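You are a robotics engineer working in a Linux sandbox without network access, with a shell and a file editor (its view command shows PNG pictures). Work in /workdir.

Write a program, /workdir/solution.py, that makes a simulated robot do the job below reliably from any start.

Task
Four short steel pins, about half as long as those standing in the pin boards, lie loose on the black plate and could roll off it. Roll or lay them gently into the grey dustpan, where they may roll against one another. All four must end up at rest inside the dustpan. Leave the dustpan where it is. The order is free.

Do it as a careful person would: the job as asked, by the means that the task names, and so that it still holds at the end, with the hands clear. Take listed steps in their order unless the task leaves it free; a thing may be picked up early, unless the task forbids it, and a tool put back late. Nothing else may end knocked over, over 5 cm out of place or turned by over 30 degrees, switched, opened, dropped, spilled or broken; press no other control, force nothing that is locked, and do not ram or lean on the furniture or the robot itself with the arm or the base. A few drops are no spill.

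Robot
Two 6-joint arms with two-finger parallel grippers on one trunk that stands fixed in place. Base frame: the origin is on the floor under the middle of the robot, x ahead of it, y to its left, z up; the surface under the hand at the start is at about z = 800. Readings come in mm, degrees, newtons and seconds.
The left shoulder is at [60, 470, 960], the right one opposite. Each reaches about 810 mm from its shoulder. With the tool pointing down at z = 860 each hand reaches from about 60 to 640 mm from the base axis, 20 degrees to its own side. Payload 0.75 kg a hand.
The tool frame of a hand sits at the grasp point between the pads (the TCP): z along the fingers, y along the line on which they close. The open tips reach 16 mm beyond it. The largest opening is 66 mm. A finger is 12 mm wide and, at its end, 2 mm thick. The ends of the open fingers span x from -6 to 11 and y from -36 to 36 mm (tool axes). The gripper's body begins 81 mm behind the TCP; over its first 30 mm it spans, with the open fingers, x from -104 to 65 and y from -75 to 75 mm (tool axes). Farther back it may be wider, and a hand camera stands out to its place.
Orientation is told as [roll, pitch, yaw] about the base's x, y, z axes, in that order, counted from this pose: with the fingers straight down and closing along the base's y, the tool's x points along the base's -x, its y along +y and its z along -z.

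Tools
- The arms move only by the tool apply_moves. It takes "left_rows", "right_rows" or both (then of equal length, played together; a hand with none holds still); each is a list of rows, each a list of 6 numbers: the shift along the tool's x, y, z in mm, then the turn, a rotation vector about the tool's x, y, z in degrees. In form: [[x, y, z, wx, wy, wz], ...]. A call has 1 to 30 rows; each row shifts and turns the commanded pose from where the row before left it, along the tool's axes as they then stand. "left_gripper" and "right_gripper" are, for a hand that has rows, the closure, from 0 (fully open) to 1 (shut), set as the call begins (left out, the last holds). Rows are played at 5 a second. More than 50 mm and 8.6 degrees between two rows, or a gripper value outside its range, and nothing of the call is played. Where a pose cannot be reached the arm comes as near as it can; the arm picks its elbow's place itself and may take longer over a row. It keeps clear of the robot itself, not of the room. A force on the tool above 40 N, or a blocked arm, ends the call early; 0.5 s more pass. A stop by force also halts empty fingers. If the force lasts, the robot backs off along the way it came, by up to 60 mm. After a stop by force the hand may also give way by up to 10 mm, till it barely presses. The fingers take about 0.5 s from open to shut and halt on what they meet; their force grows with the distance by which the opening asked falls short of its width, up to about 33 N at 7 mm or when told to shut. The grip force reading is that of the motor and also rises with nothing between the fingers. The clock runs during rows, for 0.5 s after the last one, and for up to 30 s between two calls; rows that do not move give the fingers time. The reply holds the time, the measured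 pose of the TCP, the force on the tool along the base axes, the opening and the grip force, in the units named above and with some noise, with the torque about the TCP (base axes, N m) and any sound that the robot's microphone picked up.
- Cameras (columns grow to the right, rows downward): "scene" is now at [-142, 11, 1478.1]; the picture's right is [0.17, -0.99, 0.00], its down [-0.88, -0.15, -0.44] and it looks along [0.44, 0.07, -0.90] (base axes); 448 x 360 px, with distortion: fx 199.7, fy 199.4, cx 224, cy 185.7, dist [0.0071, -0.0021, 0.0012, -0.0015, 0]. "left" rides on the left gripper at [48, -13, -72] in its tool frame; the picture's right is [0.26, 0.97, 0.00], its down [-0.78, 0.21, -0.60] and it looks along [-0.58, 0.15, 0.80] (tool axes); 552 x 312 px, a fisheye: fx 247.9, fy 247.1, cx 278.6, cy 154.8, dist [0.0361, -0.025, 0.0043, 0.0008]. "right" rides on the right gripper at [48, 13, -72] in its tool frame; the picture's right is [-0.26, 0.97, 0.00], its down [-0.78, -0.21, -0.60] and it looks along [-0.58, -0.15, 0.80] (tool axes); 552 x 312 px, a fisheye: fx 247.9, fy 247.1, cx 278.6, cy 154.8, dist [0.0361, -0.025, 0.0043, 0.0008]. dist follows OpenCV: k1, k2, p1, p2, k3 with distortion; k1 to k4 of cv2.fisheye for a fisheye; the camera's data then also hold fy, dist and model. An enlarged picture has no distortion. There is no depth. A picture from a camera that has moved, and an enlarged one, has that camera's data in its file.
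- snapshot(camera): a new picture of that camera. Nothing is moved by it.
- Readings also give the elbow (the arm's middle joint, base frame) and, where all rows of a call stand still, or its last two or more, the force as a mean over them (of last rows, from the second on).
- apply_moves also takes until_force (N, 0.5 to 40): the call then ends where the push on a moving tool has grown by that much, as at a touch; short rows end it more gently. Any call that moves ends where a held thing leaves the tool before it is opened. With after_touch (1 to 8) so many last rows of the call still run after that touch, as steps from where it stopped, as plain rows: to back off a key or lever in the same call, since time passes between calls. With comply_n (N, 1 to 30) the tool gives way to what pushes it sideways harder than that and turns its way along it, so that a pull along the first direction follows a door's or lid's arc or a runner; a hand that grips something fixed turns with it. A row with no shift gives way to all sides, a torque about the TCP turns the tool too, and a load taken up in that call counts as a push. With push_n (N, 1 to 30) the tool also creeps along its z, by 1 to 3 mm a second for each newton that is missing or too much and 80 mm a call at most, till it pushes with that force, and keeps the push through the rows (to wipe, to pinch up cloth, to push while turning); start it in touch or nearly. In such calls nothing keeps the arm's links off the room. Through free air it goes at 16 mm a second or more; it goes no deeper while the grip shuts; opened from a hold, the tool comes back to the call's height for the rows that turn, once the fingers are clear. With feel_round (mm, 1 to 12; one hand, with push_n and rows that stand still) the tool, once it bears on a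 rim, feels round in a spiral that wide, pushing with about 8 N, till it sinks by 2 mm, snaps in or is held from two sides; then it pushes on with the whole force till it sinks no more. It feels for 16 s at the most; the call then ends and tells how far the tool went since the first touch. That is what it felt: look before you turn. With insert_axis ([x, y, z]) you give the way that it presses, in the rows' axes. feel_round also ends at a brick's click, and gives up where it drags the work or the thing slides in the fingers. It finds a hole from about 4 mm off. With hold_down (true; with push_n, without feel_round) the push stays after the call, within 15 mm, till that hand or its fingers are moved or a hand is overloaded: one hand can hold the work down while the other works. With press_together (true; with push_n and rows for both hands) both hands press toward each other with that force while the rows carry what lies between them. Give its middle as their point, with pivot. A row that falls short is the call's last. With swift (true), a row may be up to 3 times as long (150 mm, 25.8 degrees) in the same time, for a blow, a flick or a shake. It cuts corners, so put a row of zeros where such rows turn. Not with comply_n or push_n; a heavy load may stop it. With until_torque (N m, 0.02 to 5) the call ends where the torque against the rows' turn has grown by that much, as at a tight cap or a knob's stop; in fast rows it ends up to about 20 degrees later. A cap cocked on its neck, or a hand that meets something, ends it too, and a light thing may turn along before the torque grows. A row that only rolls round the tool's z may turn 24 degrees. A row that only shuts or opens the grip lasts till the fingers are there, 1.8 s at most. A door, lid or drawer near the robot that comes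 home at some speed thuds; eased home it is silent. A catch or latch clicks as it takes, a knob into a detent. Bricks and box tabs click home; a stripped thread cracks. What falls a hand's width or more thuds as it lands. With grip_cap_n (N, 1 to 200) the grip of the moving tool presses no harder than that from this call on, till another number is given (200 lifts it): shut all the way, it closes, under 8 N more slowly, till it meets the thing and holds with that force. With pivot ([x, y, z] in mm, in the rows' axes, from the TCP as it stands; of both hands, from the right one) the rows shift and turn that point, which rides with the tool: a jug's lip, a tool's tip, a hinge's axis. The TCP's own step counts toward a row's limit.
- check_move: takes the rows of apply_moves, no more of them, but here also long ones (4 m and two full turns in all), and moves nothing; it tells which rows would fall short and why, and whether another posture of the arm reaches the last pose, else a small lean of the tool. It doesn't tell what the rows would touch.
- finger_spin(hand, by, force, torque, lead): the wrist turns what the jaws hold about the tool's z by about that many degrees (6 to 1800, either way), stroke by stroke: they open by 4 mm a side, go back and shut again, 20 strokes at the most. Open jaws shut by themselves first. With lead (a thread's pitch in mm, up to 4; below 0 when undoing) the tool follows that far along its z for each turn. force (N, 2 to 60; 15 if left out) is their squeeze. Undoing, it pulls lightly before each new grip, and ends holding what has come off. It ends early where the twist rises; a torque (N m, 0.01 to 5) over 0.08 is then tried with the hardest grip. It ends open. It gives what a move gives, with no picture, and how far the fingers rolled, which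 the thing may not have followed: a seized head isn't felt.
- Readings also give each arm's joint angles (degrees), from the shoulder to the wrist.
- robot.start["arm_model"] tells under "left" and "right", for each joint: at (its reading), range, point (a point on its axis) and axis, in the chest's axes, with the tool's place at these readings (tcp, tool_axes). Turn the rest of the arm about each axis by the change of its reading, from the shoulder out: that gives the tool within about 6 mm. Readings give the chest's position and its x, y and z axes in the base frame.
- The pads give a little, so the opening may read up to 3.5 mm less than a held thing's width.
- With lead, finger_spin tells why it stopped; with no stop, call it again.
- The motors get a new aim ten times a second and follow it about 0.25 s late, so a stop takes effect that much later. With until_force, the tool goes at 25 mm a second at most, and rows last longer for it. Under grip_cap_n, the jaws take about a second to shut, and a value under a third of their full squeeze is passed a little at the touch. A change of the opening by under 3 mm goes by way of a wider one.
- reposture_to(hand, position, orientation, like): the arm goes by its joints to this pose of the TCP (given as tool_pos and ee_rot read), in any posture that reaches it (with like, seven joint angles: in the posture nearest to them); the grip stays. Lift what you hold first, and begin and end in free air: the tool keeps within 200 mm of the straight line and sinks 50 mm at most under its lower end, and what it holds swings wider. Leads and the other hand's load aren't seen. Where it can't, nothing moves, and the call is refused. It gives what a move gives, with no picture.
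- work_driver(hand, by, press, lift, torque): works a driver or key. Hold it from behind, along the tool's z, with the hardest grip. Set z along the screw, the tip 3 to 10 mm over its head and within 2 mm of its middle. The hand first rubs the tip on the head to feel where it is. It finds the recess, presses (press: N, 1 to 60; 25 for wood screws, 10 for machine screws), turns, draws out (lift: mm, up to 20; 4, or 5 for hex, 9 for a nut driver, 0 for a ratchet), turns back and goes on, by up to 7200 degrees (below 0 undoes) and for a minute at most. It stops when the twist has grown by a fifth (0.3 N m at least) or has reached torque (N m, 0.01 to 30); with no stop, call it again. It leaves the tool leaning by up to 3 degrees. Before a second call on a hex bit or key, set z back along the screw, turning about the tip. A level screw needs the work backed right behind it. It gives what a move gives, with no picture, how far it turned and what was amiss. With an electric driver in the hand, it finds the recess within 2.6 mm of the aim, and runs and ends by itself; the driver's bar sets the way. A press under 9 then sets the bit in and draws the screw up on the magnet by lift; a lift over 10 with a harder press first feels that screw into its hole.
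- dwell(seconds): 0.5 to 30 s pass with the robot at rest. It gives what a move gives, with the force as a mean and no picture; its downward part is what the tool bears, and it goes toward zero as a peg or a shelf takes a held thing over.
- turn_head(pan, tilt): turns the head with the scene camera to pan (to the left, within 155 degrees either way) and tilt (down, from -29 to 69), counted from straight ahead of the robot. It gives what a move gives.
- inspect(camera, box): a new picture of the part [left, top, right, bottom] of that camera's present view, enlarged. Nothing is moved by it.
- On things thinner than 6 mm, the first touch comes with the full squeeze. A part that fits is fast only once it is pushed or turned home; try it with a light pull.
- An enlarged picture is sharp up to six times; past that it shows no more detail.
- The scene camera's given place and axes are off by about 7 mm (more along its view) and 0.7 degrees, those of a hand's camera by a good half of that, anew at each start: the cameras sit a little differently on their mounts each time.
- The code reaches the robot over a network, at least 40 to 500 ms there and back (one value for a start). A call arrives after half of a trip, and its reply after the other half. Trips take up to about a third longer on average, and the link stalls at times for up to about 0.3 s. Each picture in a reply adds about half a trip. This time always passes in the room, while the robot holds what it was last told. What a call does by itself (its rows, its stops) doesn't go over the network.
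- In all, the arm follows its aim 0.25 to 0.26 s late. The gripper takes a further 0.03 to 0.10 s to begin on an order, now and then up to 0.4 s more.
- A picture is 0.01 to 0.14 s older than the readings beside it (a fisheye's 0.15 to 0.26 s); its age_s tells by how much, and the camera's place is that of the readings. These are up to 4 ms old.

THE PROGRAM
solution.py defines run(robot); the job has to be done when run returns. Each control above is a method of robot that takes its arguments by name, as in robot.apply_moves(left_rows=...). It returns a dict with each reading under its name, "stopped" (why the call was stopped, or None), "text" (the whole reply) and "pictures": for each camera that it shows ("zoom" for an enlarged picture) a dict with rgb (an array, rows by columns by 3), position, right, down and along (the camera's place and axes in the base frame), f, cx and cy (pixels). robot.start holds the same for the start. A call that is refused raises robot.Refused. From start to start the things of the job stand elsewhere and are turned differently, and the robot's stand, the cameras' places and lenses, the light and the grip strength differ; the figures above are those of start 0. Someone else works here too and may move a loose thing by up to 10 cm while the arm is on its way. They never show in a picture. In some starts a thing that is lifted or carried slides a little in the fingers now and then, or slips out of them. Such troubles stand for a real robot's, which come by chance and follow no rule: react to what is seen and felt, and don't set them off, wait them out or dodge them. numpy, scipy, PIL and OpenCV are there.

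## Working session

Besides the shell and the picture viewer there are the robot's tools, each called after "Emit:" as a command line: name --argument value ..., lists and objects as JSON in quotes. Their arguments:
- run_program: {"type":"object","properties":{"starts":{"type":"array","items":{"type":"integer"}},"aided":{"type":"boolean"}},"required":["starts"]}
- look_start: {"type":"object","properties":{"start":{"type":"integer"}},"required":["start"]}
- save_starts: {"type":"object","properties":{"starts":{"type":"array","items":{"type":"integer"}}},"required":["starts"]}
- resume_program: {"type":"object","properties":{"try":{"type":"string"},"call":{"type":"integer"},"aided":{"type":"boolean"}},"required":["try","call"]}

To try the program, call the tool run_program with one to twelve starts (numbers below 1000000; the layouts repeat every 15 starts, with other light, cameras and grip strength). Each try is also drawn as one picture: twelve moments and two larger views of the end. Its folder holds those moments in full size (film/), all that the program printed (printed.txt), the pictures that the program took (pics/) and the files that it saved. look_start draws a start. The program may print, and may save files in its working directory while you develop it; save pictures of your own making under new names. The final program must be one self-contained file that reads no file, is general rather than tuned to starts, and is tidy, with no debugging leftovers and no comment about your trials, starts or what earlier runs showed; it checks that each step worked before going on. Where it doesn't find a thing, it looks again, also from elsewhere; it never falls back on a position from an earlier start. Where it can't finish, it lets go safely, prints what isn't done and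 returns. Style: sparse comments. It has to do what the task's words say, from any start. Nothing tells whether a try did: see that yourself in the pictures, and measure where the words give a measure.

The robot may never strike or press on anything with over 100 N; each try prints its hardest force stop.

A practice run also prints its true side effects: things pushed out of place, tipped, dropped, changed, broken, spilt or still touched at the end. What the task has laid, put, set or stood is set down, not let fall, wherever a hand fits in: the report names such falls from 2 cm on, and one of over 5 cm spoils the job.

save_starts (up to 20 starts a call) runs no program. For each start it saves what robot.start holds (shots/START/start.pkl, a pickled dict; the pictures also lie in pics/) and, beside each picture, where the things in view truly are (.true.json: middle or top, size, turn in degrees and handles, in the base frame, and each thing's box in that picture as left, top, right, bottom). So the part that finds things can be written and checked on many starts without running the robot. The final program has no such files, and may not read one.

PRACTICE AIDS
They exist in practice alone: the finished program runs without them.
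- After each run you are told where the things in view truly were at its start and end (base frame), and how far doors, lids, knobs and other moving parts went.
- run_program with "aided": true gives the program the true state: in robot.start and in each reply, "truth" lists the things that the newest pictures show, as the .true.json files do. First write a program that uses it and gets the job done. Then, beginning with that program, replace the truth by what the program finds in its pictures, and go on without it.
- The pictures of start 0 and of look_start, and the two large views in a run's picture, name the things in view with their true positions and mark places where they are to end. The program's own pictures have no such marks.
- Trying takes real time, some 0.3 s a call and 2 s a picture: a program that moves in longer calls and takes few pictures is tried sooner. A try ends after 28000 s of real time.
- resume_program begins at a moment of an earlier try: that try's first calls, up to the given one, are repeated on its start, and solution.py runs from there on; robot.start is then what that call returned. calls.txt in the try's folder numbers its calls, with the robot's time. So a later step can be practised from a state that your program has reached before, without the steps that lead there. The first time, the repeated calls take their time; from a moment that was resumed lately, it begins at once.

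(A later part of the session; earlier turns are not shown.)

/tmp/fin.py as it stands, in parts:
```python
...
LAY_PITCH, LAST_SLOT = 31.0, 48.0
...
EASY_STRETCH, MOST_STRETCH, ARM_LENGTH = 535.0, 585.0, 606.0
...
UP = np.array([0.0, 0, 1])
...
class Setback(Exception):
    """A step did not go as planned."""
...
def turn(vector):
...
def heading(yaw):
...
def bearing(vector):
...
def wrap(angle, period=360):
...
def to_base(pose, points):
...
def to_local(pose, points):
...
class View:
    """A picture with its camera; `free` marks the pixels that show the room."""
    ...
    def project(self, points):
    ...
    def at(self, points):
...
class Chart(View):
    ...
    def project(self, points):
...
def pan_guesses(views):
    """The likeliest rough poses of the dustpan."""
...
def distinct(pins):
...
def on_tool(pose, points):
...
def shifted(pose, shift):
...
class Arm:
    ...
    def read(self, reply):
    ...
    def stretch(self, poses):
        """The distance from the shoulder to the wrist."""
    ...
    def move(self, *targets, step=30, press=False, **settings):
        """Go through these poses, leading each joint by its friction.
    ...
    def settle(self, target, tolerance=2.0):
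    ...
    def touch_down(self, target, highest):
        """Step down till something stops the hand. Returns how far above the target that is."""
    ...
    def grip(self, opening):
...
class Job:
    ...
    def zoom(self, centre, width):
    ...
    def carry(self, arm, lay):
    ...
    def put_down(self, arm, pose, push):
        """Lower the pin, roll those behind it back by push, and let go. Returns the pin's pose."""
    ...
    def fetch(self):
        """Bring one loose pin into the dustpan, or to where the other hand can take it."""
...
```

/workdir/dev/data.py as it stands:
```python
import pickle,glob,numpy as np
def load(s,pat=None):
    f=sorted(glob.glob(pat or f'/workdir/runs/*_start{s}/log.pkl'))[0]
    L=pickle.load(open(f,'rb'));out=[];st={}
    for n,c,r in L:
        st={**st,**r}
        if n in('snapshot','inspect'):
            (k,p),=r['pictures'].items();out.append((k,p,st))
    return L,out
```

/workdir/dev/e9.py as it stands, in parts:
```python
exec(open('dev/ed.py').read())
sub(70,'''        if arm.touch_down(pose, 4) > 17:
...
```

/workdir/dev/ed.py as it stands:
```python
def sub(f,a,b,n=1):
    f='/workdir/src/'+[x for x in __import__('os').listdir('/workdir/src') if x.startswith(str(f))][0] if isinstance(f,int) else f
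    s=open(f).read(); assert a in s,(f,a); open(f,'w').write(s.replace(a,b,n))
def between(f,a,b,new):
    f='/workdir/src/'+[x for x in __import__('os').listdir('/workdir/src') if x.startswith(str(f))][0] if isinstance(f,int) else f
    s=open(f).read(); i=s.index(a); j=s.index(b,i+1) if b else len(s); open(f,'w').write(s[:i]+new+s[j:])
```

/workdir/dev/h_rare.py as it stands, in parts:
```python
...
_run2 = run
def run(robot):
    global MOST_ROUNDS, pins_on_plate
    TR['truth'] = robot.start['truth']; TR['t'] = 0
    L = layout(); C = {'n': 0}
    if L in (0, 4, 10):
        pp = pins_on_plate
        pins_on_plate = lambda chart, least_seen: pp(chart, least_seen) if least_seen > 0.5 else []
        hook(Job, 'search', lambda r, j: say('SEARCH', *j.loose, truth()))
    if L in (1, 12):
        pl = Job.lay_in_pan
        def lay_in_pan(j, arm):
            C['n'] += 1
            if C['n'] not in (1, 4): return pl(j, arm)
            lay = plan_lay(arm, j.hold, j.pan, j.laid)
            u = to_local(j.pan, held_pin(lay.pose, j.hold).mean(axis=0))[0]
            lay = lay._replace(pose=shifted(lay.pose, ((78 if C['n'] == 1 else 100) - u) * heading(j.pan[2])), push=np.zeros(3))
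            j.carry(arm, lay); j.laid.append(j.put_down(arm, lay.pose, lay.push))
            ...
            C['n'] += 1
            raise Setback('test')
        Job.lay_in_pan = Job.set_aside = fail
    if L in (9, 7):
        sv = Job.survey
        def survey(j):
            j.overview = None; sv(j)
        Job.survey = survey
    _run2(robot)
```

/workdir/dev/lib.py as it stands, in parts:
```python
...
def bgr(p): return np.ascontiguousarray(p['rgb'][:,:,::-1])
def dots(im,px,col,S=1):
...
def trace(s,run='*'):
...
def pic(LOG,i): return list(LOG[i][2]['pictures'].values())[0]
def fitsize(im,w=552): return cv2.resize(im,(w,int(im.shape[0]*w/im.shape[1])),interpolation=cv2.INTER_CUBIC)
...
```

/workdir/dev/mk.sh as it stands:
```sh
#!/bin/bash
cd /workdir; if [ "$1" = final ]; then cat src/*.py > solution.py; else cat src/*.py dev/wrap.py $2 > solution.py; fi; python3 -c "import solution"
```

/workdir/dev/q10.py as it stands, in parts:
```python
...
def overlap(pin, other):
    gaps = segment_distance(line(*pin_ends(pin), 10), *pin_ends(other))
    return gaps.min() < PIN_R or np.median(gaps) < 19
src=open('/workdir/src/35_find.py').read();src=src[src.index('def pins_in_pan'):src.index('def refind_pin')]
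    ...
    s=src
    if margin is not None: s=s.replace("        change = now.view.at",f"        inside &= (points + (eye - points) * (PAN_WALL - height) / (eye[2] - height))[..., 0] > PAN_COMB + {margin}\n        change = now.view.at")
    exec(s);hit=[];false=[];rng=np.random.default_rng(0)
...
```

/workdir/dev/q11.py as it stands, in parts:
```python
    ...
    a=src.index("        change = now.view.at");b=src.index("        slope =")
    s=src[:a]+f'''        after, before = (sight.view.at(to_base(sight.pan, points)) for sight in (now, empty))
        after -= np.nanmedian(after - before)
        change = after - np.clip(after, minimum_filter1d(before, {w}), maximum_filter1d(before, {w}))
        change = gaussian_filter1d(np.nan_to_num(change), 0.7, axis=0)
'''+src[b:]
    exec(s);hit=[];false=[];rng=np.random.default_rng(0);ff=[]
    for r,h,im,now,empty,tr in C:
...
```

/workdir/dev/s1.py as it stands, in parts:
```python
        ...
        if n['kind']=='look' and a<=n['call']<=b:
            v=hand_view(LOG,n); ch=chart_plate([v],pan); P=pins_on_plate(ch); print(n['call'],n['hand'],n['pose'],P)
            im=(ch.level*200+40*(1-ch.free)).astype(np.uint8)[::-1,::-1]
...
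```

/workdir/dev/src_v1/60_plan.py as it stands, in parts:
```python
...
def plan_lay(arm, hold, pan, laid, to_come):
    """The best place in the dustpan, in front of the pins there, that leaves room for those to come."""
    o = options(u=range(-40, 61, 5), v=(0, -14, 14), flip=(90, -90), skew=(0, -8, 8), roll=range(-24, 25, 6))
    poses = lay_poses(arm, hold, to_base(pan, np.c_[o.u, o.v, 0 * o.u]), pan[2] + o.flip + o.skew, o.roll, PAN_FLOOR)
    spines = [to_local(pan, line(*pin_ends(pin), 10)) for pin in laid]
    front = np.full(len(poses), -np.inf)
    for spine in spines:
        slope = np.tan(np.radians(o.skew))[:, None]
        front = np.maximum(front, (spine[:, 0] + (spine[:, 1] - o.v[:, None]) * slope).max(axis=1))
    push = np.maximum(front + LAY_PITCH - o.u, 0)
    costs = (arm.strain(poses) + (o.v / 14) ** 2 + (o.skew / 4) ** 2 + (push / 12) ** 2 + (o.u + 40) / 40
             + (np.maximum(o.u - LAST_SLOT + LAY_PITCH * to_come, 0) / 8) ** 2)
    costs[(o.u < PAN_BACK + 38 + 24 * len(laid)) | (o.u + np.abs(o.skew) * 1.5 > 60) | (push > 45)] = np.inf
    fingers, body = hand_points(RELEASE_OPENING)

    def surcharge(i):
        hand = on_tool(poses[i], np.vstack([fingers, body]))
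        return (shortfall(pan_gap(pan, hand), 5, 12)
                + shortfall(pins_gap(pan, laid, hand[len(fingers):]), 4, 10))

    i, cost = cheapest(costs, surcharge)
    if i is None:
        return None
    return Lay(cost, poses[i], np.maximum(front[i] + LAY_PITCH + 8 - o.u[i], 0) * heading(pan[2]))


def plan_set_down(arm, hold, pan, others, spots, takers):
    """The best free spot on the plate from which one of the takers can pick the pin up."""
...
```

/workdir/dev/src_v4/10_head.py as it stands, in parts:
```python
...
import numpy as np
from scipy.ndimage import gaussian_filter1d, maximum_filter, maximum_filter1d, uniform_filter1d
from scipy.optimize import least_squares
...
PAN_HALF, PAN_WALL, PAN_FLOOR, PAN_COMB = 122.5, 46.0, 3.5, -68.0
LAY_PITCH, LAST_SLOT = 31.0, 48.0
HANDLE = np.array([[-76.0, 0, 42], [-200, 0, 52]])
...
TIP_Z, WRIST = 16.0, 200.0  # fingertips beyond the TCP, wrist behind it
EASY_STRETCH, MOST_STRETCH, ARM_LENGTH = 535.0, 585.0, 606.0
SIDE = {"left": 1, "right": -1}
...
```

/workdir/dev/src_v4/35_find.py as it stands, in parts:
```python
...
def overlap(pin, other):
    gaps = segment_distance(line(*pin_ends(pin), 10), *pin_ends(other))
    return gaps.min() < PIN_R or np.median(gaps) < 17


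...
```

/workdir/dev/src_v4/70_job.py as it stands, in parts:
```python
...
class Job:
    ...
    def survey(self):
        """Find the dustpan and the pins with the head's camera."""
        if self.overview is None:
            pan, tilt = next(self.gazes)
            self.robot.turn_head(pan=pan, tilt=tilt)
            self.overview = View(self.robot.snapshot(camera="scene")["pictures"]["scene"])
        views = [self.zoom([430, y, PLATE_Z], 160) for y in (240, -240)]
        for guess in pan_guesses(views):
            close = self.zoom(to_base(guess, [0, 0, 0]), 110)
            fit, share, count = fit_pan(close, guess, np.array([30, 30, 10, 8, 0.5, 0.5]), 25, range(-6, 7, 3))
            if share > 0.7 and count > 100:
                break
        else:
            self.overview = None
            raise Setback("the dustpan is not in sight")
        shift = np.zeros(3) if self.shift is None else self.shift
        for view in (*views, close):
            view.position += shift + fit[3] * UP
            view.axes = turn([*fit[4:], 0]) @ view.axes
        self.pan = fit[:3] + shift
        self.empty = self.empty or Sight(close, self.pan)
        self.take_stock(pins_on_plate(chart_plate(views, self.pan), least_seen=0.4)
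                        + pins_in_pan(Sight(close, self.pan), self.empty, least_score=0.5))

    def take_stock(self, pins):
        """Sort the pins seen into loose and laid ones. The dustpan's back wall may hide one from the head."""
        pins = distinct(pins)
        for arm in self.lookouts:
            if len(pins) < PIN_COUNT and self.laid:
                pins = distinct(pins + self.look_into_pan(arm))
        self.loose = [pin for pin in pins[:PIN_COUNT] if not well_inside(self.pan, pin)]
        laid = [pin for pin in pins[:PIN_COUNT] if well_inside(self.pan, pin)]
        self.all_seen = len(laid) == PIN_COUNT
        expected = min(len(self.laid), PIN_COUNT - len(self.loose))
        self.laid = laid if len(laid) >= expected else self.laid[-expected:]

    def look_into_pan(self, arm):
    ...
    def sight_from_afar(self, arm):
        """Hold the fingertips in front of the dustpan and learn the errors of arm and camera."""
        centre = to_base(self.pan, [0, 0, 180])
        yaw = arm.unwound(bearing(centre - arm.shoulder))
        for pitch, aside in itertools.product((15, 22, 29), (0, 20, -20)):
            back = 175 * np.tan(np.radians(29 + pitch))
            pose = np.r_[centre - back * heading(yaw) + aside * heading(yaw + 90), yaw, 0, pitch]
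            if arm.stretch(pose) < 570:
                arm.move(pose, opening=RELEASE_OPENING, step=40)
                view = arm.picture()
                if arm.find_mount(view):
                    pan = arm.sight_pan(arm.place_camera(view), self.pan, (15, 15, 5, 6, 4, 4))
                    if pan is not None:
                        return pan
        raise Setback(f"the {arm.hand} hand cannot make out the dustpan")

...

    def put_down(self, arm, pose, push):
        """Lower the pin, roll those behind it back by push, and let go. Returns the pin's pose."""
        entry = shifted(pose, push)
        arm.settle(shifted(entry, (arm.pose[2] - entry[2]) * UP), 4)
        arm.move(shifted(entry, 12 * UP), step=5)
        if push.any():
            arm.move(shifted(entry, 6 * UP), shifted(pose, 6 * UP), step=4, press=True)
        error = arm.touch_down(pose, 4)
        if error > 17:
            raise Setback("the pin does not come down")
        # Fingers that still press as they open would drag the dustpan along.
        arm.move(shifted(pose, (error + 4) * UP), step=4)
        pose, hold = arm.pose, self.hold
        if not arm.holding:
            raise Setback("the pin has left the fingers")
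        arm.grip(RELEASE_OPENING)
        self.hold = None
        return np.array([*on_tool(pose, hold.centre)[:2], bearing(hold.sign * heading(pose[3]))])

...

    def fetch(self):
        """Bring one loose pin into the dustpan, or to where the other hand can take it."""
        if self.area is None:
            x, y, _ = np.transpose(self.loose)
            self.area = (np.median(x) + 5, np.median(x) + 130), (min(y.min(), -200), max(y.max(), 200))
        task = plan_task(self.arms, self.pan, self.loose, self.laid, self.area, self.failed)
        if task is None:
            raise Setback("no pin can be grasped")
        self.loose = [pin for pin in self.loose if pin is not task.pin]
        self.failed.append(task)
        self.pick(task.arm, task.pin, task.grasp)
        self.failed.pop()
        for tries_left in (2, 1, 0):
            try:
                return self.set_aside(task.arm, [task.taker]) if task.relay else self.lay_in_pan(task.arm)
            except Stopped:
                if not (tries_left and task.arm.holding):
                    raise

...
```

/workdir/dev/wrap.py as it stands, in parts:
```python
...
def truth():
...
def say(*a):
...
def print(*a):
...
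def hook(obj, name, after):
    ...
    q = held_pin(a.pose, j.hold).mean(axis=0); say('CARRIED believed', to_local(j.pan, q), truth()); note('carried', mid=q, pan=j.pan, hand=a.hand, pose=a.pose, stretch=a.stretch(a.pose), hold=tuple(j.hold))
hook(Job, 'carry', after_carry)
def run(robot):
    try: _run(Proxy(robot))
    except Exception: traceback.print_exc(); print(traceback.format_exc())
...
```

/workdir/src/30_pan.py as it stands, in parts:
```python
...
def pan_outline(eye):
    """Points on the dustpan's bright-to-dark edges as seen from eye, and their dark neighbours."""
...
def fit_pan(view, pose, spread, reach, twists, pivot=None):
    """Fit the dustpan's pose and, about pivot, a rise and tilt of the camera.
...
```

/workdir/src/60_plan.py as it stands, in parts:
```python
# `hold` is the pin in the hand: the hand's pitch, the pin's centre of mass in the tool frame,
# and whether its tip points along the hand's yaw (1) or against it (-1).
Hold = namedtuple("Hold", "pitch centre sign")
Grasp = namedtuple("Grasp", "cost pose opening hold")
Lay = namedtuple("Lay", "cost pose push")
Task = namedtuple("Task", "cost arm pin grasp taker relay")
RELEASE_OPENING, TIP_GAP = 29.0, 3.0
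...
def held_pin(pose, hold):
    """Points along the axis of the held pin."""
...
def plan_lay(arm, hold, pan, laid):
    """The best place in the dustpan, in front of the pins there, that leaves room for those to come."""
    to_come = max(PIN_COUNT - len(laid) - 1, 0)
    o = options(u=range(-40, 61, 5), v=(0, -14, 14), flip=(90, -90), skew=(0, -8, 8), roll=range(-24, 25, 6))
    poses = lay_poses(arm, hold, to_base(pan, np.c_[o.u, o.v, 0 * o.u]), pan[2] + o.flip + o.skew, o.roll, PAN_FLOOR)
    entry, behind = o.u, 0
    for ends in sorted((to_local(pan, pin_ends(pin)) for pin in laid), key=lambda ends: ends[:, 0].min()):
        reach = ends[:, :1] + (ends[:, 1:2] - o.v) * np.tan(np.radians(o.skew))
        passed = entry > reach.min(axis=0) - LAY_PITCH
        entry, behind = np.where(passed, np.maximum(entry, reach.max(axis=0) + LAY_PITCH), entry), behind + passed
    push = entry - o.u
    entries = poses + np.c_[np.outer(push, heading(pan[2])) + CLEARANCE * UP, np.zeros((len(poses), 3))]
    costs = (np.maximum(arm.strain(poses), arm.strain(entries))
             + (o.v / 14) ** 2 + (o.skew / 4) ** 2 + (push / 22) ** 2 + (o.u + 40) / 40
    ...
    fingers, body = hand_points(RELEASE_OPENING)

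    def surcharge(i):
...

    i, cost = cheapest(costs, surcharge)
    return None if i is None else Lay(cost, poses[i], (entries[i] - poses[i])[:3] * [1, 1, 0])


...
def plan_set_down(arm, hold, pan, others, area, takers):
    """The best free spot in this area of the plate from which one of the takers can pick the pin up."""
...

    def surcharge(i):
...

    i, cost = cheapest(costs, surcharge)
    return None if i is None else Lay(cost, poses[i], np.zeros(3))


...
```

```bash
cd /workdir; python3 - <<'E'
exec(open('dev/ed.py').read())
sub(10,"maximum_filter1d, uniform_filter1d","maximum_filter1d, minimum_filter1d, uniform_filter1d")
sub(35,"np.median(gaps) < 17","np.median(gaps) < 19")
between(35,"        change = now.view.at","        slope =",'''        after, before = (sight.view.at(to_base(sight.pan, points)) for sight in (now, empty))
        after -= np.nanmedian(after - before)
        # The dustpan's own edges may show a little shifted.
        change = after - np.clip(after, minimum_filter1d(before, 9), maximum_filter1d(before, 9))
        change = gaussian_filter1d(np.nan_to_num(change), 0.7, axis=0)
''')
between(70,"        for guess in pan_guesses(views):","        for view in (*views, close):",'''        shift = np.zeros(3) if self.shift is None else self.shift
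        known = [] if self.pan is None else [(self.pan - shift, 15)]
        for guess, leeway in itertools.chain(known, ((guess, np.inf) for guess in pan_guesses(views))):
            close = self.zoom(to_base(guess, [0, 0, 0]), 110)
            fit, share, count = fit_pan(close, guess, np.array([30, 30, 10, 8, 0.5, 0.5]), 25, range(-6, 7, 3))
            if share > 0.7 and count > 100 and np.linalg.norm(fit[:2] - guess[:2]) < leeway:
                break
        else:
            self.overview = None
            raise Setback("the dustpan is not in sight")
''')
sub(70,'''        self.laid = laid if len(laid) >= expected else self.laid[-expected:]
''','''        self.laid = distinct(laid + self.laid[::-1])[:max(len(laid), expected)]
''')
between(70,"    def put_down(self","    def fetch(self)",'''    def lower(self, arm, pose, push):
        """Lower the pin and roll those behind it back by push. Returns how far above pose it comes to rest."""
        entry = shifted(pose, push)
        arm.settle(shifted(entry, (arm.pose[2] - entry[2]) * UP), 4)
        arm.move(shifted(entry, 12 * UP), step=5)
        if push.any():
            arm.move(shifted(entry, 6 * UP), shifted(pose, 6 * UP), step=4, press=True)
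        return arm.touch_down(pose, 4)

    def make_room(self, arm, pose, error):
        """Free a finger that rests on something behind the pin, and come down again in front of it."""
        forward = heading(self.pan[2])
        u = to_local(self.pan, held_pin(pose, self.hold).mean(axis=0))[0]
        place = shifted(pose, np.clip(LAST_SLOT + 4 - u, 0, FINGER_ROOM) * forward)
        rear = shifted(place, -FINGER_ROOM * forward)
        arm.move(shifted(rear, 4 * UP), step=4, press=True)
        arm.move(shifted(rear, (error + 9) * UP), shifted(place, (error + 9) * UP), step=5)
        return place, arm.touch_down(place, 7)

    def release(self, arm, pose, error):
        """Let go of a pin that has come to rest this far above pose. Returns the pin's pose."""
        if error > 13:
            raise Setback("the pin does not come down")
        # Fingers that still press as they open would drag the dustpan along.
        arm.move(shifted(pose, (error + 4) * UP), step=4)
        pose, hold = arm.pose, self.hold
        if not arm.holding:
            raise Setback("the pin has left the fingers")
        arm.grip(RELEASE_OPENING)
        self.hold = None
        return np.array([*on_tool(pose, hold.centre)[:2], bearing(hold.sign * heading(pose[3]))])

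    def lay_in_pan(self, arm):
        lay = plan_lay(arm, self.hold, self.pan, self.laid)
        if lay is None:
            raise Setback("there is no place for the pin within reach")
        self.carry(arm, lay)
        pose, error = lay.pose, self.lower(arm, lay.pose, lay.push)
        if error > 2:
            pose, error = self.make_room(arm, pose, error)
        self.laid.append(self.release(arm, pose, error))

    def set_aside(self, arm, takers):
        lay = plan_set_down(arm, self.hold, self.pan, self.loose + self.laid, self.area, takers)
        if lay is None:
            raise Setback("there is no free spot on the plate within reach")
        self.carry(arm, lay)
        self.release(arm, lay.pose, self.lower(arm, lay.pose, lay.push))

''')
sub(10,"LAY_PITCH, LAST_SLOT = 31.0, 48.0","LAY_PITCH, LAST_SLOT, FINGER_ROOM = 31.0, 48.0, 18.0")
E
awk 'length>120 {print FILENAME": "FNR": "length}' src/*.py; dev/mk.sh; sed -i 's/< thr$/< thr/' dev/q9.py; OMP_NUM_THREADS=1 python3 dev/q9.py head 0 19 > /tmp/a.txt & OMP_NUM_THREADS=1 python3 dev/q9.py hand 0 19; wait; cat /tmp/a.txt
```

```text
['hand', '0', '19'] 337 low 0.30:188r:-5 0.30:165l:33 0.30:165l:2 0.30:173r:26 0.30:165l:33 0.31:113r:-33 0.31:113r:-33 0.31:113r:31 0.32:113r:-33 0.32:180l:-2 0.33:113r:31 0.33:180l:6 
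   false 0.29:165l:-72 0.29:180l:-71 0.28:179l:22 0.28:117l:-39 0.28:179l:2 0.28:117l:-40 0.27:105r:-43 0.27:105r:-43 
   spacing [19.6 20.7 20.9 21.  21.5 21.8 21.8 21.9] hidden 0 0
['head', '0', '19'] 548 low 0.63:175h:39 0.64:7h:37 0.64:11h:48 0.65:127h:35 0.65:127h:51 0.65:127h:35 0.65:182h:30 0.65:127h:42 0.65:127h:42 0.66:127h:42 0.66:123h:39 0.66:182h:30 
   false 0.38:163h:-34 0.32:9h:8 0.28:165h:-35 0.25:123h:-14 0.25:123h:-14 0.25:123h:-14 0.24:174h:-26 0.24:177h:-23 
   spacing [20.2 21.  21.  21.  21.2 21.5 21.6 21.8] hidden 104 50
```

```bash
cd /workdir; python3 - <<'E'
exec(open('dev/ed.py').read())
sub(60,'Lay = namedtuple("Lay", "cost pose push")','Lay = namedtuple("Lay", "cost pose push spare")')
sub(60,'''# and whether its tip points along the hand's yaw (1) or against it (-1).
''','''# and whether its tip points along the hand's yaw (1) or against it (-1).
# A lay comes down `push` in front of its pose; `spare` is a second pose for when the first is too tight.
''')
sub(60,"    entry, behind = o.u, 0\n","    entry, behind = o.u, 0 * o.u\n")
sub(60,'''    return None if i is None else Lay(cost, poses[i], (entries[i] - poses[i])[:3] * [1, 1, 0])
''','''    if i is None:
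        return None
    spare = shifted(poses[i], np.clip(LAST_SLOT + 4 - o.u[i], 0, FINGER_ROOM) * heading(pan[2]))
    usable = behind[i] == len(laid) and arm.stretch(spare) < LONG_STRETCH
    return Lay(cost, poses[i], push[i] * heading(pan[2]), spare if usable else None)
''')
sub(60,"Lay(cost, poses[i], np.zeros(3))","Lay(cost, poses[i], np.zeros(3), None)")
sub(10,"EASY_STRETCH, MOST_STRETCH, ARM_LENGTH = 535.0, 585.0, 606.0","EASY_STRETCH, LONG_STRETCH, MOST_STRETCH, ARM_LENGTH = 535.0, 570.0, 585.0, 606.0")
sub(70,"arm.stretch(pose) < 570","arm.stretch(pose) < LONG_STRETCH")
between(70,"    def lower(self","    def release(",'''    def lower(self, arm, lay):
        """Lower the pin and roll those behind it back. Returns how far above its pose it comes to rest."""
        entry = shifted(lay.pose, lay.push)
        arm.settle(shifted(entry, (arm.pose[2] - entry[2]) * UP), 4)
        arm.move(shifted(entry, 12 * UP), step=5)
        if lay.push.any():
            arm.move(shifted(entry, 6 * UP), shifted(lay.pose, 6 * UP), step=4, press=True)
        return arm.touch_down(lay.pose, 4)

    def make_room(self, arm, pose, error):
        """Free a finger that rests on something behind the pin, and come down again at pose."""
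        rear = shifted(pose, -FINGER_ROOM * heading(self.pan[2]))
        arm.move(shifted(rear, 4 * UP), step=4, press=True)
        arm.move(shifted(rear, (error + 9) * UP), shifted(pose, (error + 9) * UP), step=5)
        return arm.touch_down(pose, 7)

''')
sub(70,'''self.lower(arm, lay.pose, lay.push)
        if error > 2:
            pose, error = self.make_room(arm, pose, error)
''','''self.lower(arm, lay)
        if error > 2 and lay.spare is not None:
            pose, error = lay.spare, self.make_room(arm, lay.spare, error)
''')
sub(70,"self.lower(arm, lay.pose, lay.push))","self.lower(arm, lay))")
sub('dev/wrap.py',"hook(Job, 'carry', after_carry)","hook(Job, 'carry', after_carry)\nhook(Job, 'make_room', lambda r, j, a, p, e: say(f'ROOM {e:.1f} -> {r:.1f}', truth()))\nhook(Job, 'look_into_pan', lambda r, j, a: say('LOOKIN', a.hand, *[round(to_local(j.pan, to_base(p, [0, 0, 0]))[0]) for p in r]))")
f='dev/h_rare.py'
between(f,"    if L in (1, 12):","    _run2(robot)","")
sub(f,"if L in (0, 4, 10):","if L == 0:")
E
awk 'length>120 {print FILENAME": "FNR": "length}' src/*.py; dev/mk.sh dev dev/h_rare.py; tail -16 dev/h_rare.py; python3 dev/c4.py 2 10 | cut -c1-110
```

```text
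# ---- rare path tests
PANS = np.array([(473,-88),(420,-5),(551,-114),(575,-26),(365,140),(469,3),(480,86),(556,57),(536,17),(458,66),(533,-38),(555,3),(458,-45),(346,-108),(507,10)])
def layout():
    P = [t for t in TR['truth'] if 'top' in t and t['name'] == 'dustpan'][0]
    return int(np.linalg.norm(PANS - P['top'][:2], axis=1).argmin())
_run2 = run
def run(robot):
    global MOST_ROUNDS, pins_on_plate
    TR['truth'] = robot.start['truth']; TR['t'] = 0
    L = layout(); C = {'n': 0}
    if L == 0:
        pp = pins_on_plate
        pins_on_plate = lambda chart, least_seen: pp(chart, least_seen) if least_seen > 0.5 else []
        hook(Job, 'search', lambda r, j: say('SEARCH', *j.loose, truth()))
    _run2(robot)
2 [ 551. -114.    1.]
   r   c34 g1.2 w44.0 r0.0 lay [91. -6. 18.] [-15.  -0.] push0 st542/545 len478 hmax57 >48:66
   r   c41 g0.3 w44.0 r0.0 lay [ 91. -18.  10.] [ -0. -14.] push16 st526/546 len488 hmax46 >48:0
   l R c92 g0.1 w44.0 r0.0 lay [0. 0. 0.] [351.2  40. ] push0 st523/525 len160 hmax20 >48:0
   r   c35 g4.7 w44.0 r0.0 lay [ 91. -12.  33.] [15. -0.] push16 st529/556 len354 hmax66 >48:133
   l R c101 g0.0 w44.0 r0.0 lay [0. 0. 0.] [351.2  40. ] push0 st523/525 len240 hmax20 >48:0
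   r   c36 g4.7 w44.0 r0.0 lay [ 91. -18.  33.] [40.  0.] push6 st535/557 len353 hmax66 >48:133
   16.2s
10 [ 533.  -38. -105.]
   l   c60 g3.4 w44.0 r0.0 lay [-15. -24.  26.] [  0. -14.] push0 st562/565 len330 hmax66 >48:181
   l   c102 g19.7 w39.0 r10.0 lay [-23. -24.  33.] [  5. -14.] push37 st547/570 len429 hmax66 >48:212
   r   c32 g1.2 w44.0 r0.0 lay [-15.  12.  18.] [40. -0.] push7 st538/537 len208 hmax46 >48:0
   r   c38 g1.1 w44.0 r0.0 lay [-15.  12.  18.] [50.  0.] push21 st530/526 len260 hmax46 >48:0
   4.3s
```

Emit:
run_program --starts '[165,182,179,188,175,11]' --aided true

```text
start 165: the program ran to its end; ended at 817 s after 479 calls; force stops 0; side effects: none; picture: runs/024_start165/film.png
truly, at the start (base frame, mm): short locating pin middle [306.0, 250.0, 811.0], turned -90.0 degrees; dustpan top [473.0, -88.0, 805.0], turned -5.0 degrees; short locating pin middle [305.0, -250.0, 811.0], turned -90.0 degrees; short locating pin middle [306.0, 330.0, 811.0], turned -90.0 degrees; short locating pin middle [305.0, -330.0, 811.0], turned -90.0 degrees; dustpan middle [435.0, -85.0, 832.0], turned -5.0 degrees; locating pin middle [693.0, -197.0, 1010.0], turned -90.0 degrees; marker pen middle [550.0, -420.0, 809.0], turned -90.0 degrees
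truly, at the end (base frame, mm): short locating pin middle [260.0, 19.0, 811.0], turned -85.0 degrees; dustpan top [473.0, -88.0, 805.0], turned -5.0 degrees; short locating pin middle [408.0, -81.0, 814.0], turned 172.0 degrees; short locating pin middle [438.0, -65.0, 814.0], turned 169.0 degrees; short locating pin middle [485.0, -93.0, 815.0], turned -5.0 degrees; marker pen middle [550.0, -420.0, 809.0], turned -90.0 degrees
truly, parts that move: long blank flange turns from -100 (shut) to 100 (open) degrees: 0 at the start, 0 to 0 on the way, 0 at the end; long blank flange turns from -100 (shut) to 100 (open) degrees: -0 at the start, -0 to -0 on the way, -0 at the end
[191] Setback: a pin is not in sight.
[210] Setback: the pin is no longer where it was.
[242] Setback: a pin is not in sight.
[250] Setback: the dustpan is not in sight.
[336] Setback: a pin is not in sight.
[387] Setback: the pin is no longer where it was.
[456] Setback: a pin is not in sight.
[464] Setback: the dustpan is not in sight.
[479] Not done: 1 of the four pins did not get into the dustpan.
[479] END pan[473. -88.  -5.] (260,19,11 a5) in(-65,1,14 a-3) in(-37,20,14 a-6) in(12,-4,15) maxF 29

start 182: the program ran to its end; ended at 358 s after 232 calls; force stops 0; side effects: none; picture: runs/024_start182/film.png
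truly, at the start (base frame, mm): short locating pin middle [356.0, 200.0, 811.0], turned -90.0 degrees; dustpan top [551.0, -114.0, 805.0], turned 1.0 degrees; short locating pin middle [356.0, -300.0, 811.0], turned -90.0 degrees; short locating pin middle [356.0, 280.0, 811.0], turned -90.0 degrees; short locating pin middle [356.0, -380.0, 811.0], turned -90.0 degrees; dustpan middle [513.0, -115.0, 832.0], turned 1.0 degrees; locating pin middle [743.0, -247.0, 1010.0], turned -90.0 degrees; marker pen middle [600.0, -470.0, 809.0], turned -90.0 degrees; locating pin middle [745.0, -500.0, 1029.0], turned -90.0 degrees
truly, at the end (base frame, mm): short locating pin middle [561.0, -115.0, 815.0], turned -3.0 degrees; dustpan top [550.0, -114.0, 805.0], turned 1.0 degrees; short locating pin middle [508.0, -119.0, 814.0], turned -179.0 degrees; short locating pin middle [606.0, -129.0, 815.0], turned 1.0 degrees; short locating pin middle [535.0, -116.0, 814.0], turned 180.0 degrees
truly, parts that move: long blank flange turns from -100 (shut) to 100 (open) degrees: 0 at the start, 0 to 0 on the way, 0 at the end; long blank flange turns from -100 (shut) to 100 (open) degrees: -0 at the start, -0 to -0 on the way, -0 at the end; long blank flange turns from -100 (shut) to 100 (open) degrees: -0 at the start, -0 to -0 on the way, -0 at the end
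[232] All four pins lie in the dustpan.
[232] END pan[ 550. -114.    1.] in(11,-1,15 a-4) in(-42,-4,14) in(56,-16,15) in(-15,-2,14 a-1) maxF 30

start 179: the program ran to its end; ended at 312 s after 167 calls; force stops 0; side effects: none; picture: runs/024_start179/film.png
truly, at the start (base frame, mm): short locating pin middle [356.0, 250.0, 811.0], turned -90.0 degrees; dustpan top [507.0, 10.0, 805.0], turned -6.0 degrees; short locating pin middle [355.0, -250.0, 811.0], turned -90.0 degrees; short locating pin middle [356.0, 330.0, 811.0], turned -90.0 degrees; short locating pin middle [355.0, -330.0, 811.0], turned -90.0 degrees; dustpan middle [469.0, 14.0, 832.0], turned -6.0 degrees; locating pin middle [743.0, -197.0, 1010.0], turned -90.0 degrees
truly, at the end (base frame, mm): short locating pin middle [466.0, 21.0, 814.0], turned -2.0 degrees; dustpan top [505.0, 10.0, 805.0], turned -5.0 degrees; short locating pin middle [518.0, 7.0, 815.0], turned 171.0 degrees; short locating pin middle [497.0, 23.0, 815.0], turned 167.0 degrees; short locating pin middle [558.0, 3.0, 815.0], turned -6.0 degrees
truly, parts that move: long blank flange turns from -100 (shut) to 100 (open) degrees: 0 at the start, 0 to 0 on the way, 0 at the end; long blank flange turns from -100 (shut) to 100 (open) degrees: -0 at the start, -0 to -0 on the way, -0 at the end
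[167] All four pins lie in the dustpan.
[167] END pan[505.  10.  -5.] in(-40,8,14 a3) in(13,-2,15 a-4) in(-9,12,15 a-8) in(53,-2,15 a-1) maxF 34

start 188: the program ran to its end; ended at 353 s after 201 calls; force stops 0; side effects: none; picture: runs/024_start188/film.png
truly, at the start (base frame, mm): short locating pin middle [356.0, 250.0, 811.0], turned -90.0 degrees; dustpan top [536.0, 17.0, 805.0], turned -27.0 degrees; short locating pin middle [355.0, -250.0, 811.0], turned -90.0 degrees; short locating pin middle [356.0, 330.0, 811.0], turned -90.0 degrees; short locating pin middle [355.0, -330.0, 811.0], turned -90.0 degrees; dustpan middle [503.0, 34.0, 832.0], turned -27.0 degrees
truly, at the end (base frame, mm): short locating pin middle [561.0, 17.0, 815.0], turned -35.0 degrees; dustpan top [536.0, 17.0, 805.0], turned -27.0 degrees; short locating pin middle [493.0, 13.0, 814.0], turned -28.0 degrees; short locating pin middle [535.0, 31.0, 815.0], turned 149.0 degrees; short locating pin middle [571.0, -31.0, 815.0], turned -27.0 degrees
truly, parts that move: long blank flange turns from -100 (shut) to 100 (open) degrees: 0 at the start, 0 to 0 on the way, 0 at the end; long blank flange turns from -100 (shut) to 100 (open) degrees: -0 at the start, -0 to -0 on the way, -0 at the end
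[66] Setback: stopped in row 4 (left hand): the held thing left the tool; the commanded pose is now the measured one.
[85] Setback: stopped in row 1 (left hand): the held thing left the tool; the commanded pose is now the measured one.
[104] Setback: stopped in row 14 (left hand): the held thing left the tool; the commanded pose is now the measured one.
[201] All four pins lie in the dustpan.
[201] END pan[536.  17. -27.] in(22,11,15 a-8) in(-36,-23,14 a-1) in(-7,12,15 a-4) in(53,-27,15) maxF 30

start 175: the program ran to its end; ended at 233 s after 157 calls; force stops 0; side effects: none; picture: runs/024_start175/film.png
truly, at the start (base frame, mm): short locating pin middle [406.0, 250.0, 811.0], turned -90.0 degrees; dustpan top [533.0, -38.0, 805.0], turned -105.0 degrees; short locating pin middle [406.0, -250.0, 811.0], turned -90.0 degrees; short locating pin middle [406.0, 330.0, 811.0], turned -90.0 degrees; short locating pin middle [406.0, -330.0, 811.0], turned -90.0 degrees; dustpan middle [543.0, -1.0, 832.0], turned -105.0 degrees
truly, at the end (base frame, mm): short locating pin middle [537.0, 8.0, 814.0], turned 75.0 degrees; dustpan top [533.0, -38.0, 805.0], turned -105.0 degrees; short locating pin middle [540.0, -24.0, 815.0], turned 76.0 degrees; short locating pin middle [526.0, -48.0, 815.0], turned -104.0 degrees; short locating pin middle [521.0, -86.0, 815.0], turned -104.0 degrees
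[24] Setback: the pin is no longer where it was.
[157] All four pins lie in the dustpan.
[157] END pan[ 533.  -38. -105.] in(-45,-8,14) in(-15,3,15 a1) in(11,-4,15 a1) in(49,1,15 a1) maxF 33

start 11: the program ran to its end; ended at 237 s after 152 calls; force stops 0; side effects: none; picture: runs/024_start11/film.png
truly, at the start (base frame, mm): short locating pin middle [406.0, 250.0, 811.0], turned -90.0 degrees; dustpan top [555.0, 3.0, 805.0], turned -95.0 degrees; short locating pin middle [406.0, -250.0, 811.0], turned -90.0 degrees; short locating pin middle [406.0, 330.0, 811.0], turned -90.0 degrees; short locating pin middle [406.0, -330.0, 811.0], turned -90.0 degrees; dustpan middle [558.0, 41.0, 832.0], turned -95.0 degrees
truly, at the end (base frame, mm): short locating pin middle [547.0, 8.0, 815.0], turned -95.0 degrees; dustpan top [555.0, 1.0, 805.0], turned -94.0 degrees; short locating pin middle [546.0, -14.0, 815.0], turned -94.0 degrees; short locating pin middle [546.0, 40.0, 814.0], turned -94.0 degrees; short locating pin middle [545.0, -41.0, 815.0], turned -95.0 degrees
[152] All four pins lie in the dustpan.
[152] END pan[555.   1. -94.] in(-6,-8,15 a-1) in(16,-8,15) in(-38,-12,14) in(43,-7,15 a-1) maxF 29
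```

```bash
cd /workdir; grep -E "SURVEY|SEARCH|TASK|>>>|LOOKIN|refind None" runs/024_start165/trace.txt | cut -c1-200 | tail -42; grep -h ROOM runs/024_*/trace.txt | cut -c1-170; python3 - <<'E'
exec(open('dev/lib.py').read())
L,N=trace(165,'024')
for i in range(240,258): print(i,L[i][0],L[i][1] if L[i][0]!='apply_moves' else '')
cv2.imwrite('/tmp/q.png',np.vstack([np.hstack([cv2.resize(bgr(pic(L,i)),(450,360)) for i in r]) for r in([i for i in range(243,251) if L[i][0] in('snapshot','inspect')][k:k+3] for k in(0,3))]))
E
```

```text
[264 445s] SURVEY [472.9 -86.7  -5.5] loose laid [-42.   8.   0.] [ 0.8 22.8  3. ] 
[276 467s] SEARCH [ 302.  -331.1    0. ] pan[473. -88.  -5.] (260,19,11 a5) in(-43,0,14 a1) in(-0,17,14 a2) (305,-330,11)
[276 467s] TASK right [ 302.  -331.1    0. ] cost34  [ 303.7 -331.1  817.1    0.     0.    10. ] 44.0
[314 525s] LOOKIN left 14 -61 -39
[318 535s] LOOKIN right -34 15 -66
[318 535s] SURVEY [473.  -86.6  -5.5] loose laid [-36.8  14.5  -6. ] [14. -0.  0.] [-61.  -8.   0.] 
[336 568s] >>> Setback: a pin is not in sight.
[346 581s] LOOKIN left 13 -61 -39
[350 591s] LOOKIN right 9 -36 -67
[350 591s] SURVEY [474.3 -87.9  -5.5] loose laid [-35.   22.4  -6. ] [14.  0.  0.] [-61.  -8.   0.] 
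[368 624s] >>> Setback: a pin is not in sight.
[377 636s] LOOKIN left 13 -63 -44
[382 647s] LOOKIN right -36 12 -66
[382 647s] SURVEY [475.3 -87.8  -5.5] loose laid [-35.   22.4  -6. ] [14. -8.  0.] [-62.7 -11.4  -3. ] 
[385 652s] SEARCH [200.5 540.5 273.5] pan[473. -88.  -5.] (260,19,11 a5) in(-65,1,14 a-3) in(-37,20,14 a-6) in(12,-4,15)
[385 652s] TASK left [200.5 540.5 273.5] cost126 relay [202.2 541.6 820.9  93.5  10.   10. ] 44.0
[387 657s]    refind None exp [200.5 540.5 273.5]
[387 657s] >>> Setback: the pin is no longer where it was.
[397 674s] LOOKIN left 12 -62 -39
[401 684s] LOOKIN right -36 7 -67
[401 684s] SURVEY [475.3 -87.8  -5.5] loose laid [-35.   22.4  -6. ] [14. -8.  0.] [-62.  -8.   0.] 
[404 689s] SEARCH [200.8 541.  273.2] pan[473. -88.  -5.] (260,19,11 a5) in(-65,1,14 a-3) in(-37,20,14 a-6) in(12,-4,15)
[404 689s] TASK left [200.8 541.  273.2] cost127 relay [200.9 540.3 817.6 -86.8   0.   18. ] 44.0
[406 694s]    refind None exp [200.8 541.  273.2]
[406 694s] >>> Setback: the pin is no longer where it was.
[414 709s] LOOKIN left 12 -62 -40
[419 720s] LOOKIN right -37 8 -66
[419 720s] SURVEY [475.3 -87.8  -5.5] loose laid [-35.   22.4  -6. ] [14. -8.  0.] [-62.  -8.   0.] 
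[422 725s] SEARCH [200.2 540.5 273.8] pan[473. -88.  -5.] (260,19,11 a5) in(-65,1,14 a-3) in(-37,20,14 a-6) in(12,-4,15)
[422 725s] TASK left [200.2 540.5 273.8] cost129 relay [200.1 540.8 817.8 -86.2   0.   26. ] 44.0
[424 730s]    refind None exp [200.2 540.5 273.8]
[424 730s] >>> Setback: the pin is no longer where it was.
[432 745s] LOOKIN left 12 -62 -39
[438 757s] LOOKIN right -37 13 -66
[438 757s] SURVEY [475.3 -87.8  -5.5] loose laid [-35.   22.4  -6. ] [14. -8.  0.] [-62.  -8.   0.] 
[456 791s] >>> Setback: a pin is not in sight.
[464 792s] >>> Setback: the dustpan is not in sight.
[474 806s] LOOKIN left 14 -61
[479 817s] LOOKIN right -34 15 -66
[479 817s] SURVEY [473.  -86.6  -5.5] loose laid [-35.   22.4  -6. ] [14. -0.  0.] [-61.  -8.   0.] 
[479 817s] >>> Not done: 1 of the four pins did not get into the dustpan.
[479 817s] >>> END pan[473. -88.  -5.] (260,19,11 a5) in(-65,1,14 a-3) in(-37,20,14 a-6) in(12,-4,15) maxF 29
[144 226s] ROOM 2.2 -> -6.8 pan[555.   1. -94.] in(-6,-8,15 a-1) in(16,-8,15) in(-38,-12,14) in(52,-6,16)
[85 159s] ROOM 4.8 -> -3.1 pan[506.  10.  -6.] in(-21,9,14 a5) (355,-250,11) in(24,9,16 a1) (355,-330,11)
[122 228s] ROOM 6.4 -> 0.2 pan[505.  10.  -5.] in(-27,9,15 a4) in(56,1,15 a-1) in(12,11,15 a-5) (355,-330,11)
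[159 299s] ROOM 11.9 -> -0.8 pan[505.  10.  -5.] in(-38,8,14 a3) in(16,-2,15 a-3) in(-6,13,15 a-5) in(54,-1,15 a-1)
[80 127s] ROOM 4.0 -> -5.6 pan[ 551. -114.    1.] (356,200,11) in(-24,-4,14) (356,280,11) in(22,-1,18 a-1 t91)
[150 230s] ROOM 5.7 -> -5.4 pan[ 551. -114.    1.] in(56,-2,16 a0 t91) in(-25,-4,15) (356,280,11) in(11,-2,15)
[224 348s] ROOM 10.2 -> -4.2 pan[ 550. -114.    1.] in(17,-1,15 a-4) in(-38,-4,14) in(55,-15,17 a-1 t91) in(-15,-2,15)
240 apply_moves 
241 snapshot {'camera': 'right'}
242 apply_moves 
243 turn_head {'pan': 12, 'tilt': 46}
244 snapshot {'camera': 'scene'}
245 inspect {'camera': 'scene', 'box': [124, 135, 284, 263]}
246 inspect {'camera': 'scene', 'box': [221, 151, 381, 279]}
247 inspect {'camera': 'scene', 'box': [215, 160, 325, 248]}
248 inspect {'camera': 'scene', 'box': [217, 157, 327, 245]}
249 inspect {'camera': 'scene', 'box': [227, 171, 337, 259]}
250 inspect {'camera': 'scene', 'box': [205, 165, 315, 253]}
251 turn_head {'pan': -12, 'tilt': 46}
252 snapshot {'camera': 'scene'}
253 inspect {'camera': 'scene', 'box': [67, 151, 227, 279]}
254 inspect {'camera': 'scene', 'box': [164, 135, 324, 263]}
255 inspect {'camera': 'scene', 'box': [160, 154, 270, 242]}
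256 apply_moves 
257 apply_moves 
```

View /tmp/q.png

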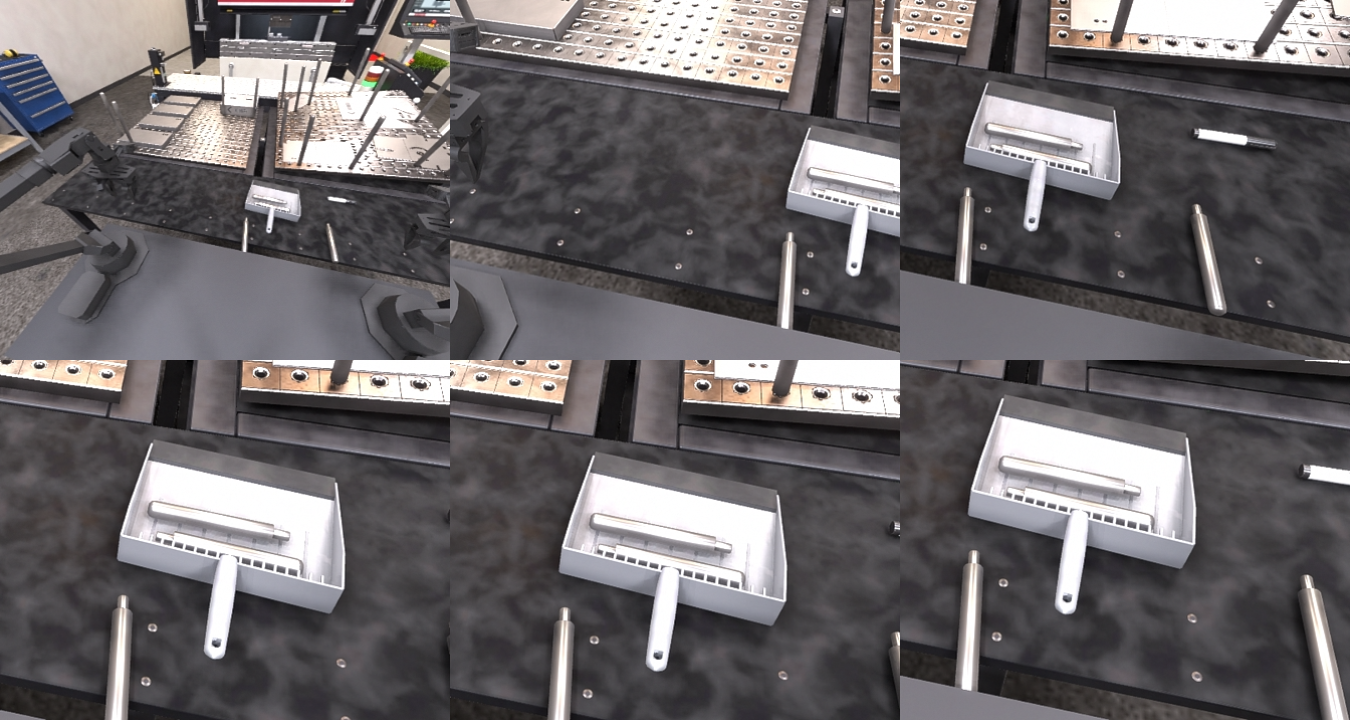

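```bash
cd /workdir; cat > dev/q12.py <<'E'
exec(open('dev/lib.py').read())
L,N=trace(165,'024');S=[n for n in N if n['kind']=='survey' and n['call']<243][-1];g=S['pan']-S['shift'];print(g)
ims=[]
for i in (247,255,7):
    v=View(pic(L,i));fit,sh,c=fit_pan(v,g,np.array([30,30,10,8,.5,.5]),25,range(-6,7,3));print(i,fit,round(sh,2),c,v.position,v.focal,v.centre,v.level.shape)
    o=bgr(pic(L,i));R=turn([fit[4],fit[5],0]);pts,_=pan_outline(to_local(fit,v.position))
    dots(o,v.project((to_base(fit,pts)-v.position-fit[3]*UP)@R+v.position),(0,0,255));dots(o,v.project(to_base(g,pts)),(0,255,0));ims.append(fitsize(o,600))
cv2.imwrite('/tmp/q.png',np.hstack(ims))
E
python3 dev/q12.py; sed -i 's/pins_on_plate(ch);/pins_on_plate(ch,0.3);/' dev/s1.py; python3 dev/s1.py 024_start165 319 327
```

```text
[467.4 -94.9  -5.5]
247 [467.4 -94.9  -5.5   0.    0.    0. ] 0.0 0 [-122.7   18.1 1501.8] [716.9 716.9] [ 36.5 104.8] (358, 448)
255 [465.2 -93.8  -5.5  -9.8   0.1   0.1] 0.99 186 [-122.6  -17.9 1501.8] [716.9 716.9] [260.2 129.2] (358, 448)
7 [466.7 -94.9  -5.5 -10.7   0.1   0.1] 0.99 188 [-124.7    0.1 1495.9] [716.2 716.2] [142.2 194.5] (358, 448)
320 left [ 269.3  400.1 1061.    -0.4   -0.3   -0.1] [array([266.5,  51.4,   5.5])]
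322 left [ 410.1  366.5 1060.3   -0.    -0.3   20. ] [array([531.7,  46.6, 174. ])]
324 left [ 400.3  127.1 1063.2    0.2    0.2   20.3] [array([ 580.3, -434.4,  275.2])]
326 left [ 270.   120.8 1057.8    0.1    0.5    0.4] [array([319.9,  30.9, 186. ])]
```

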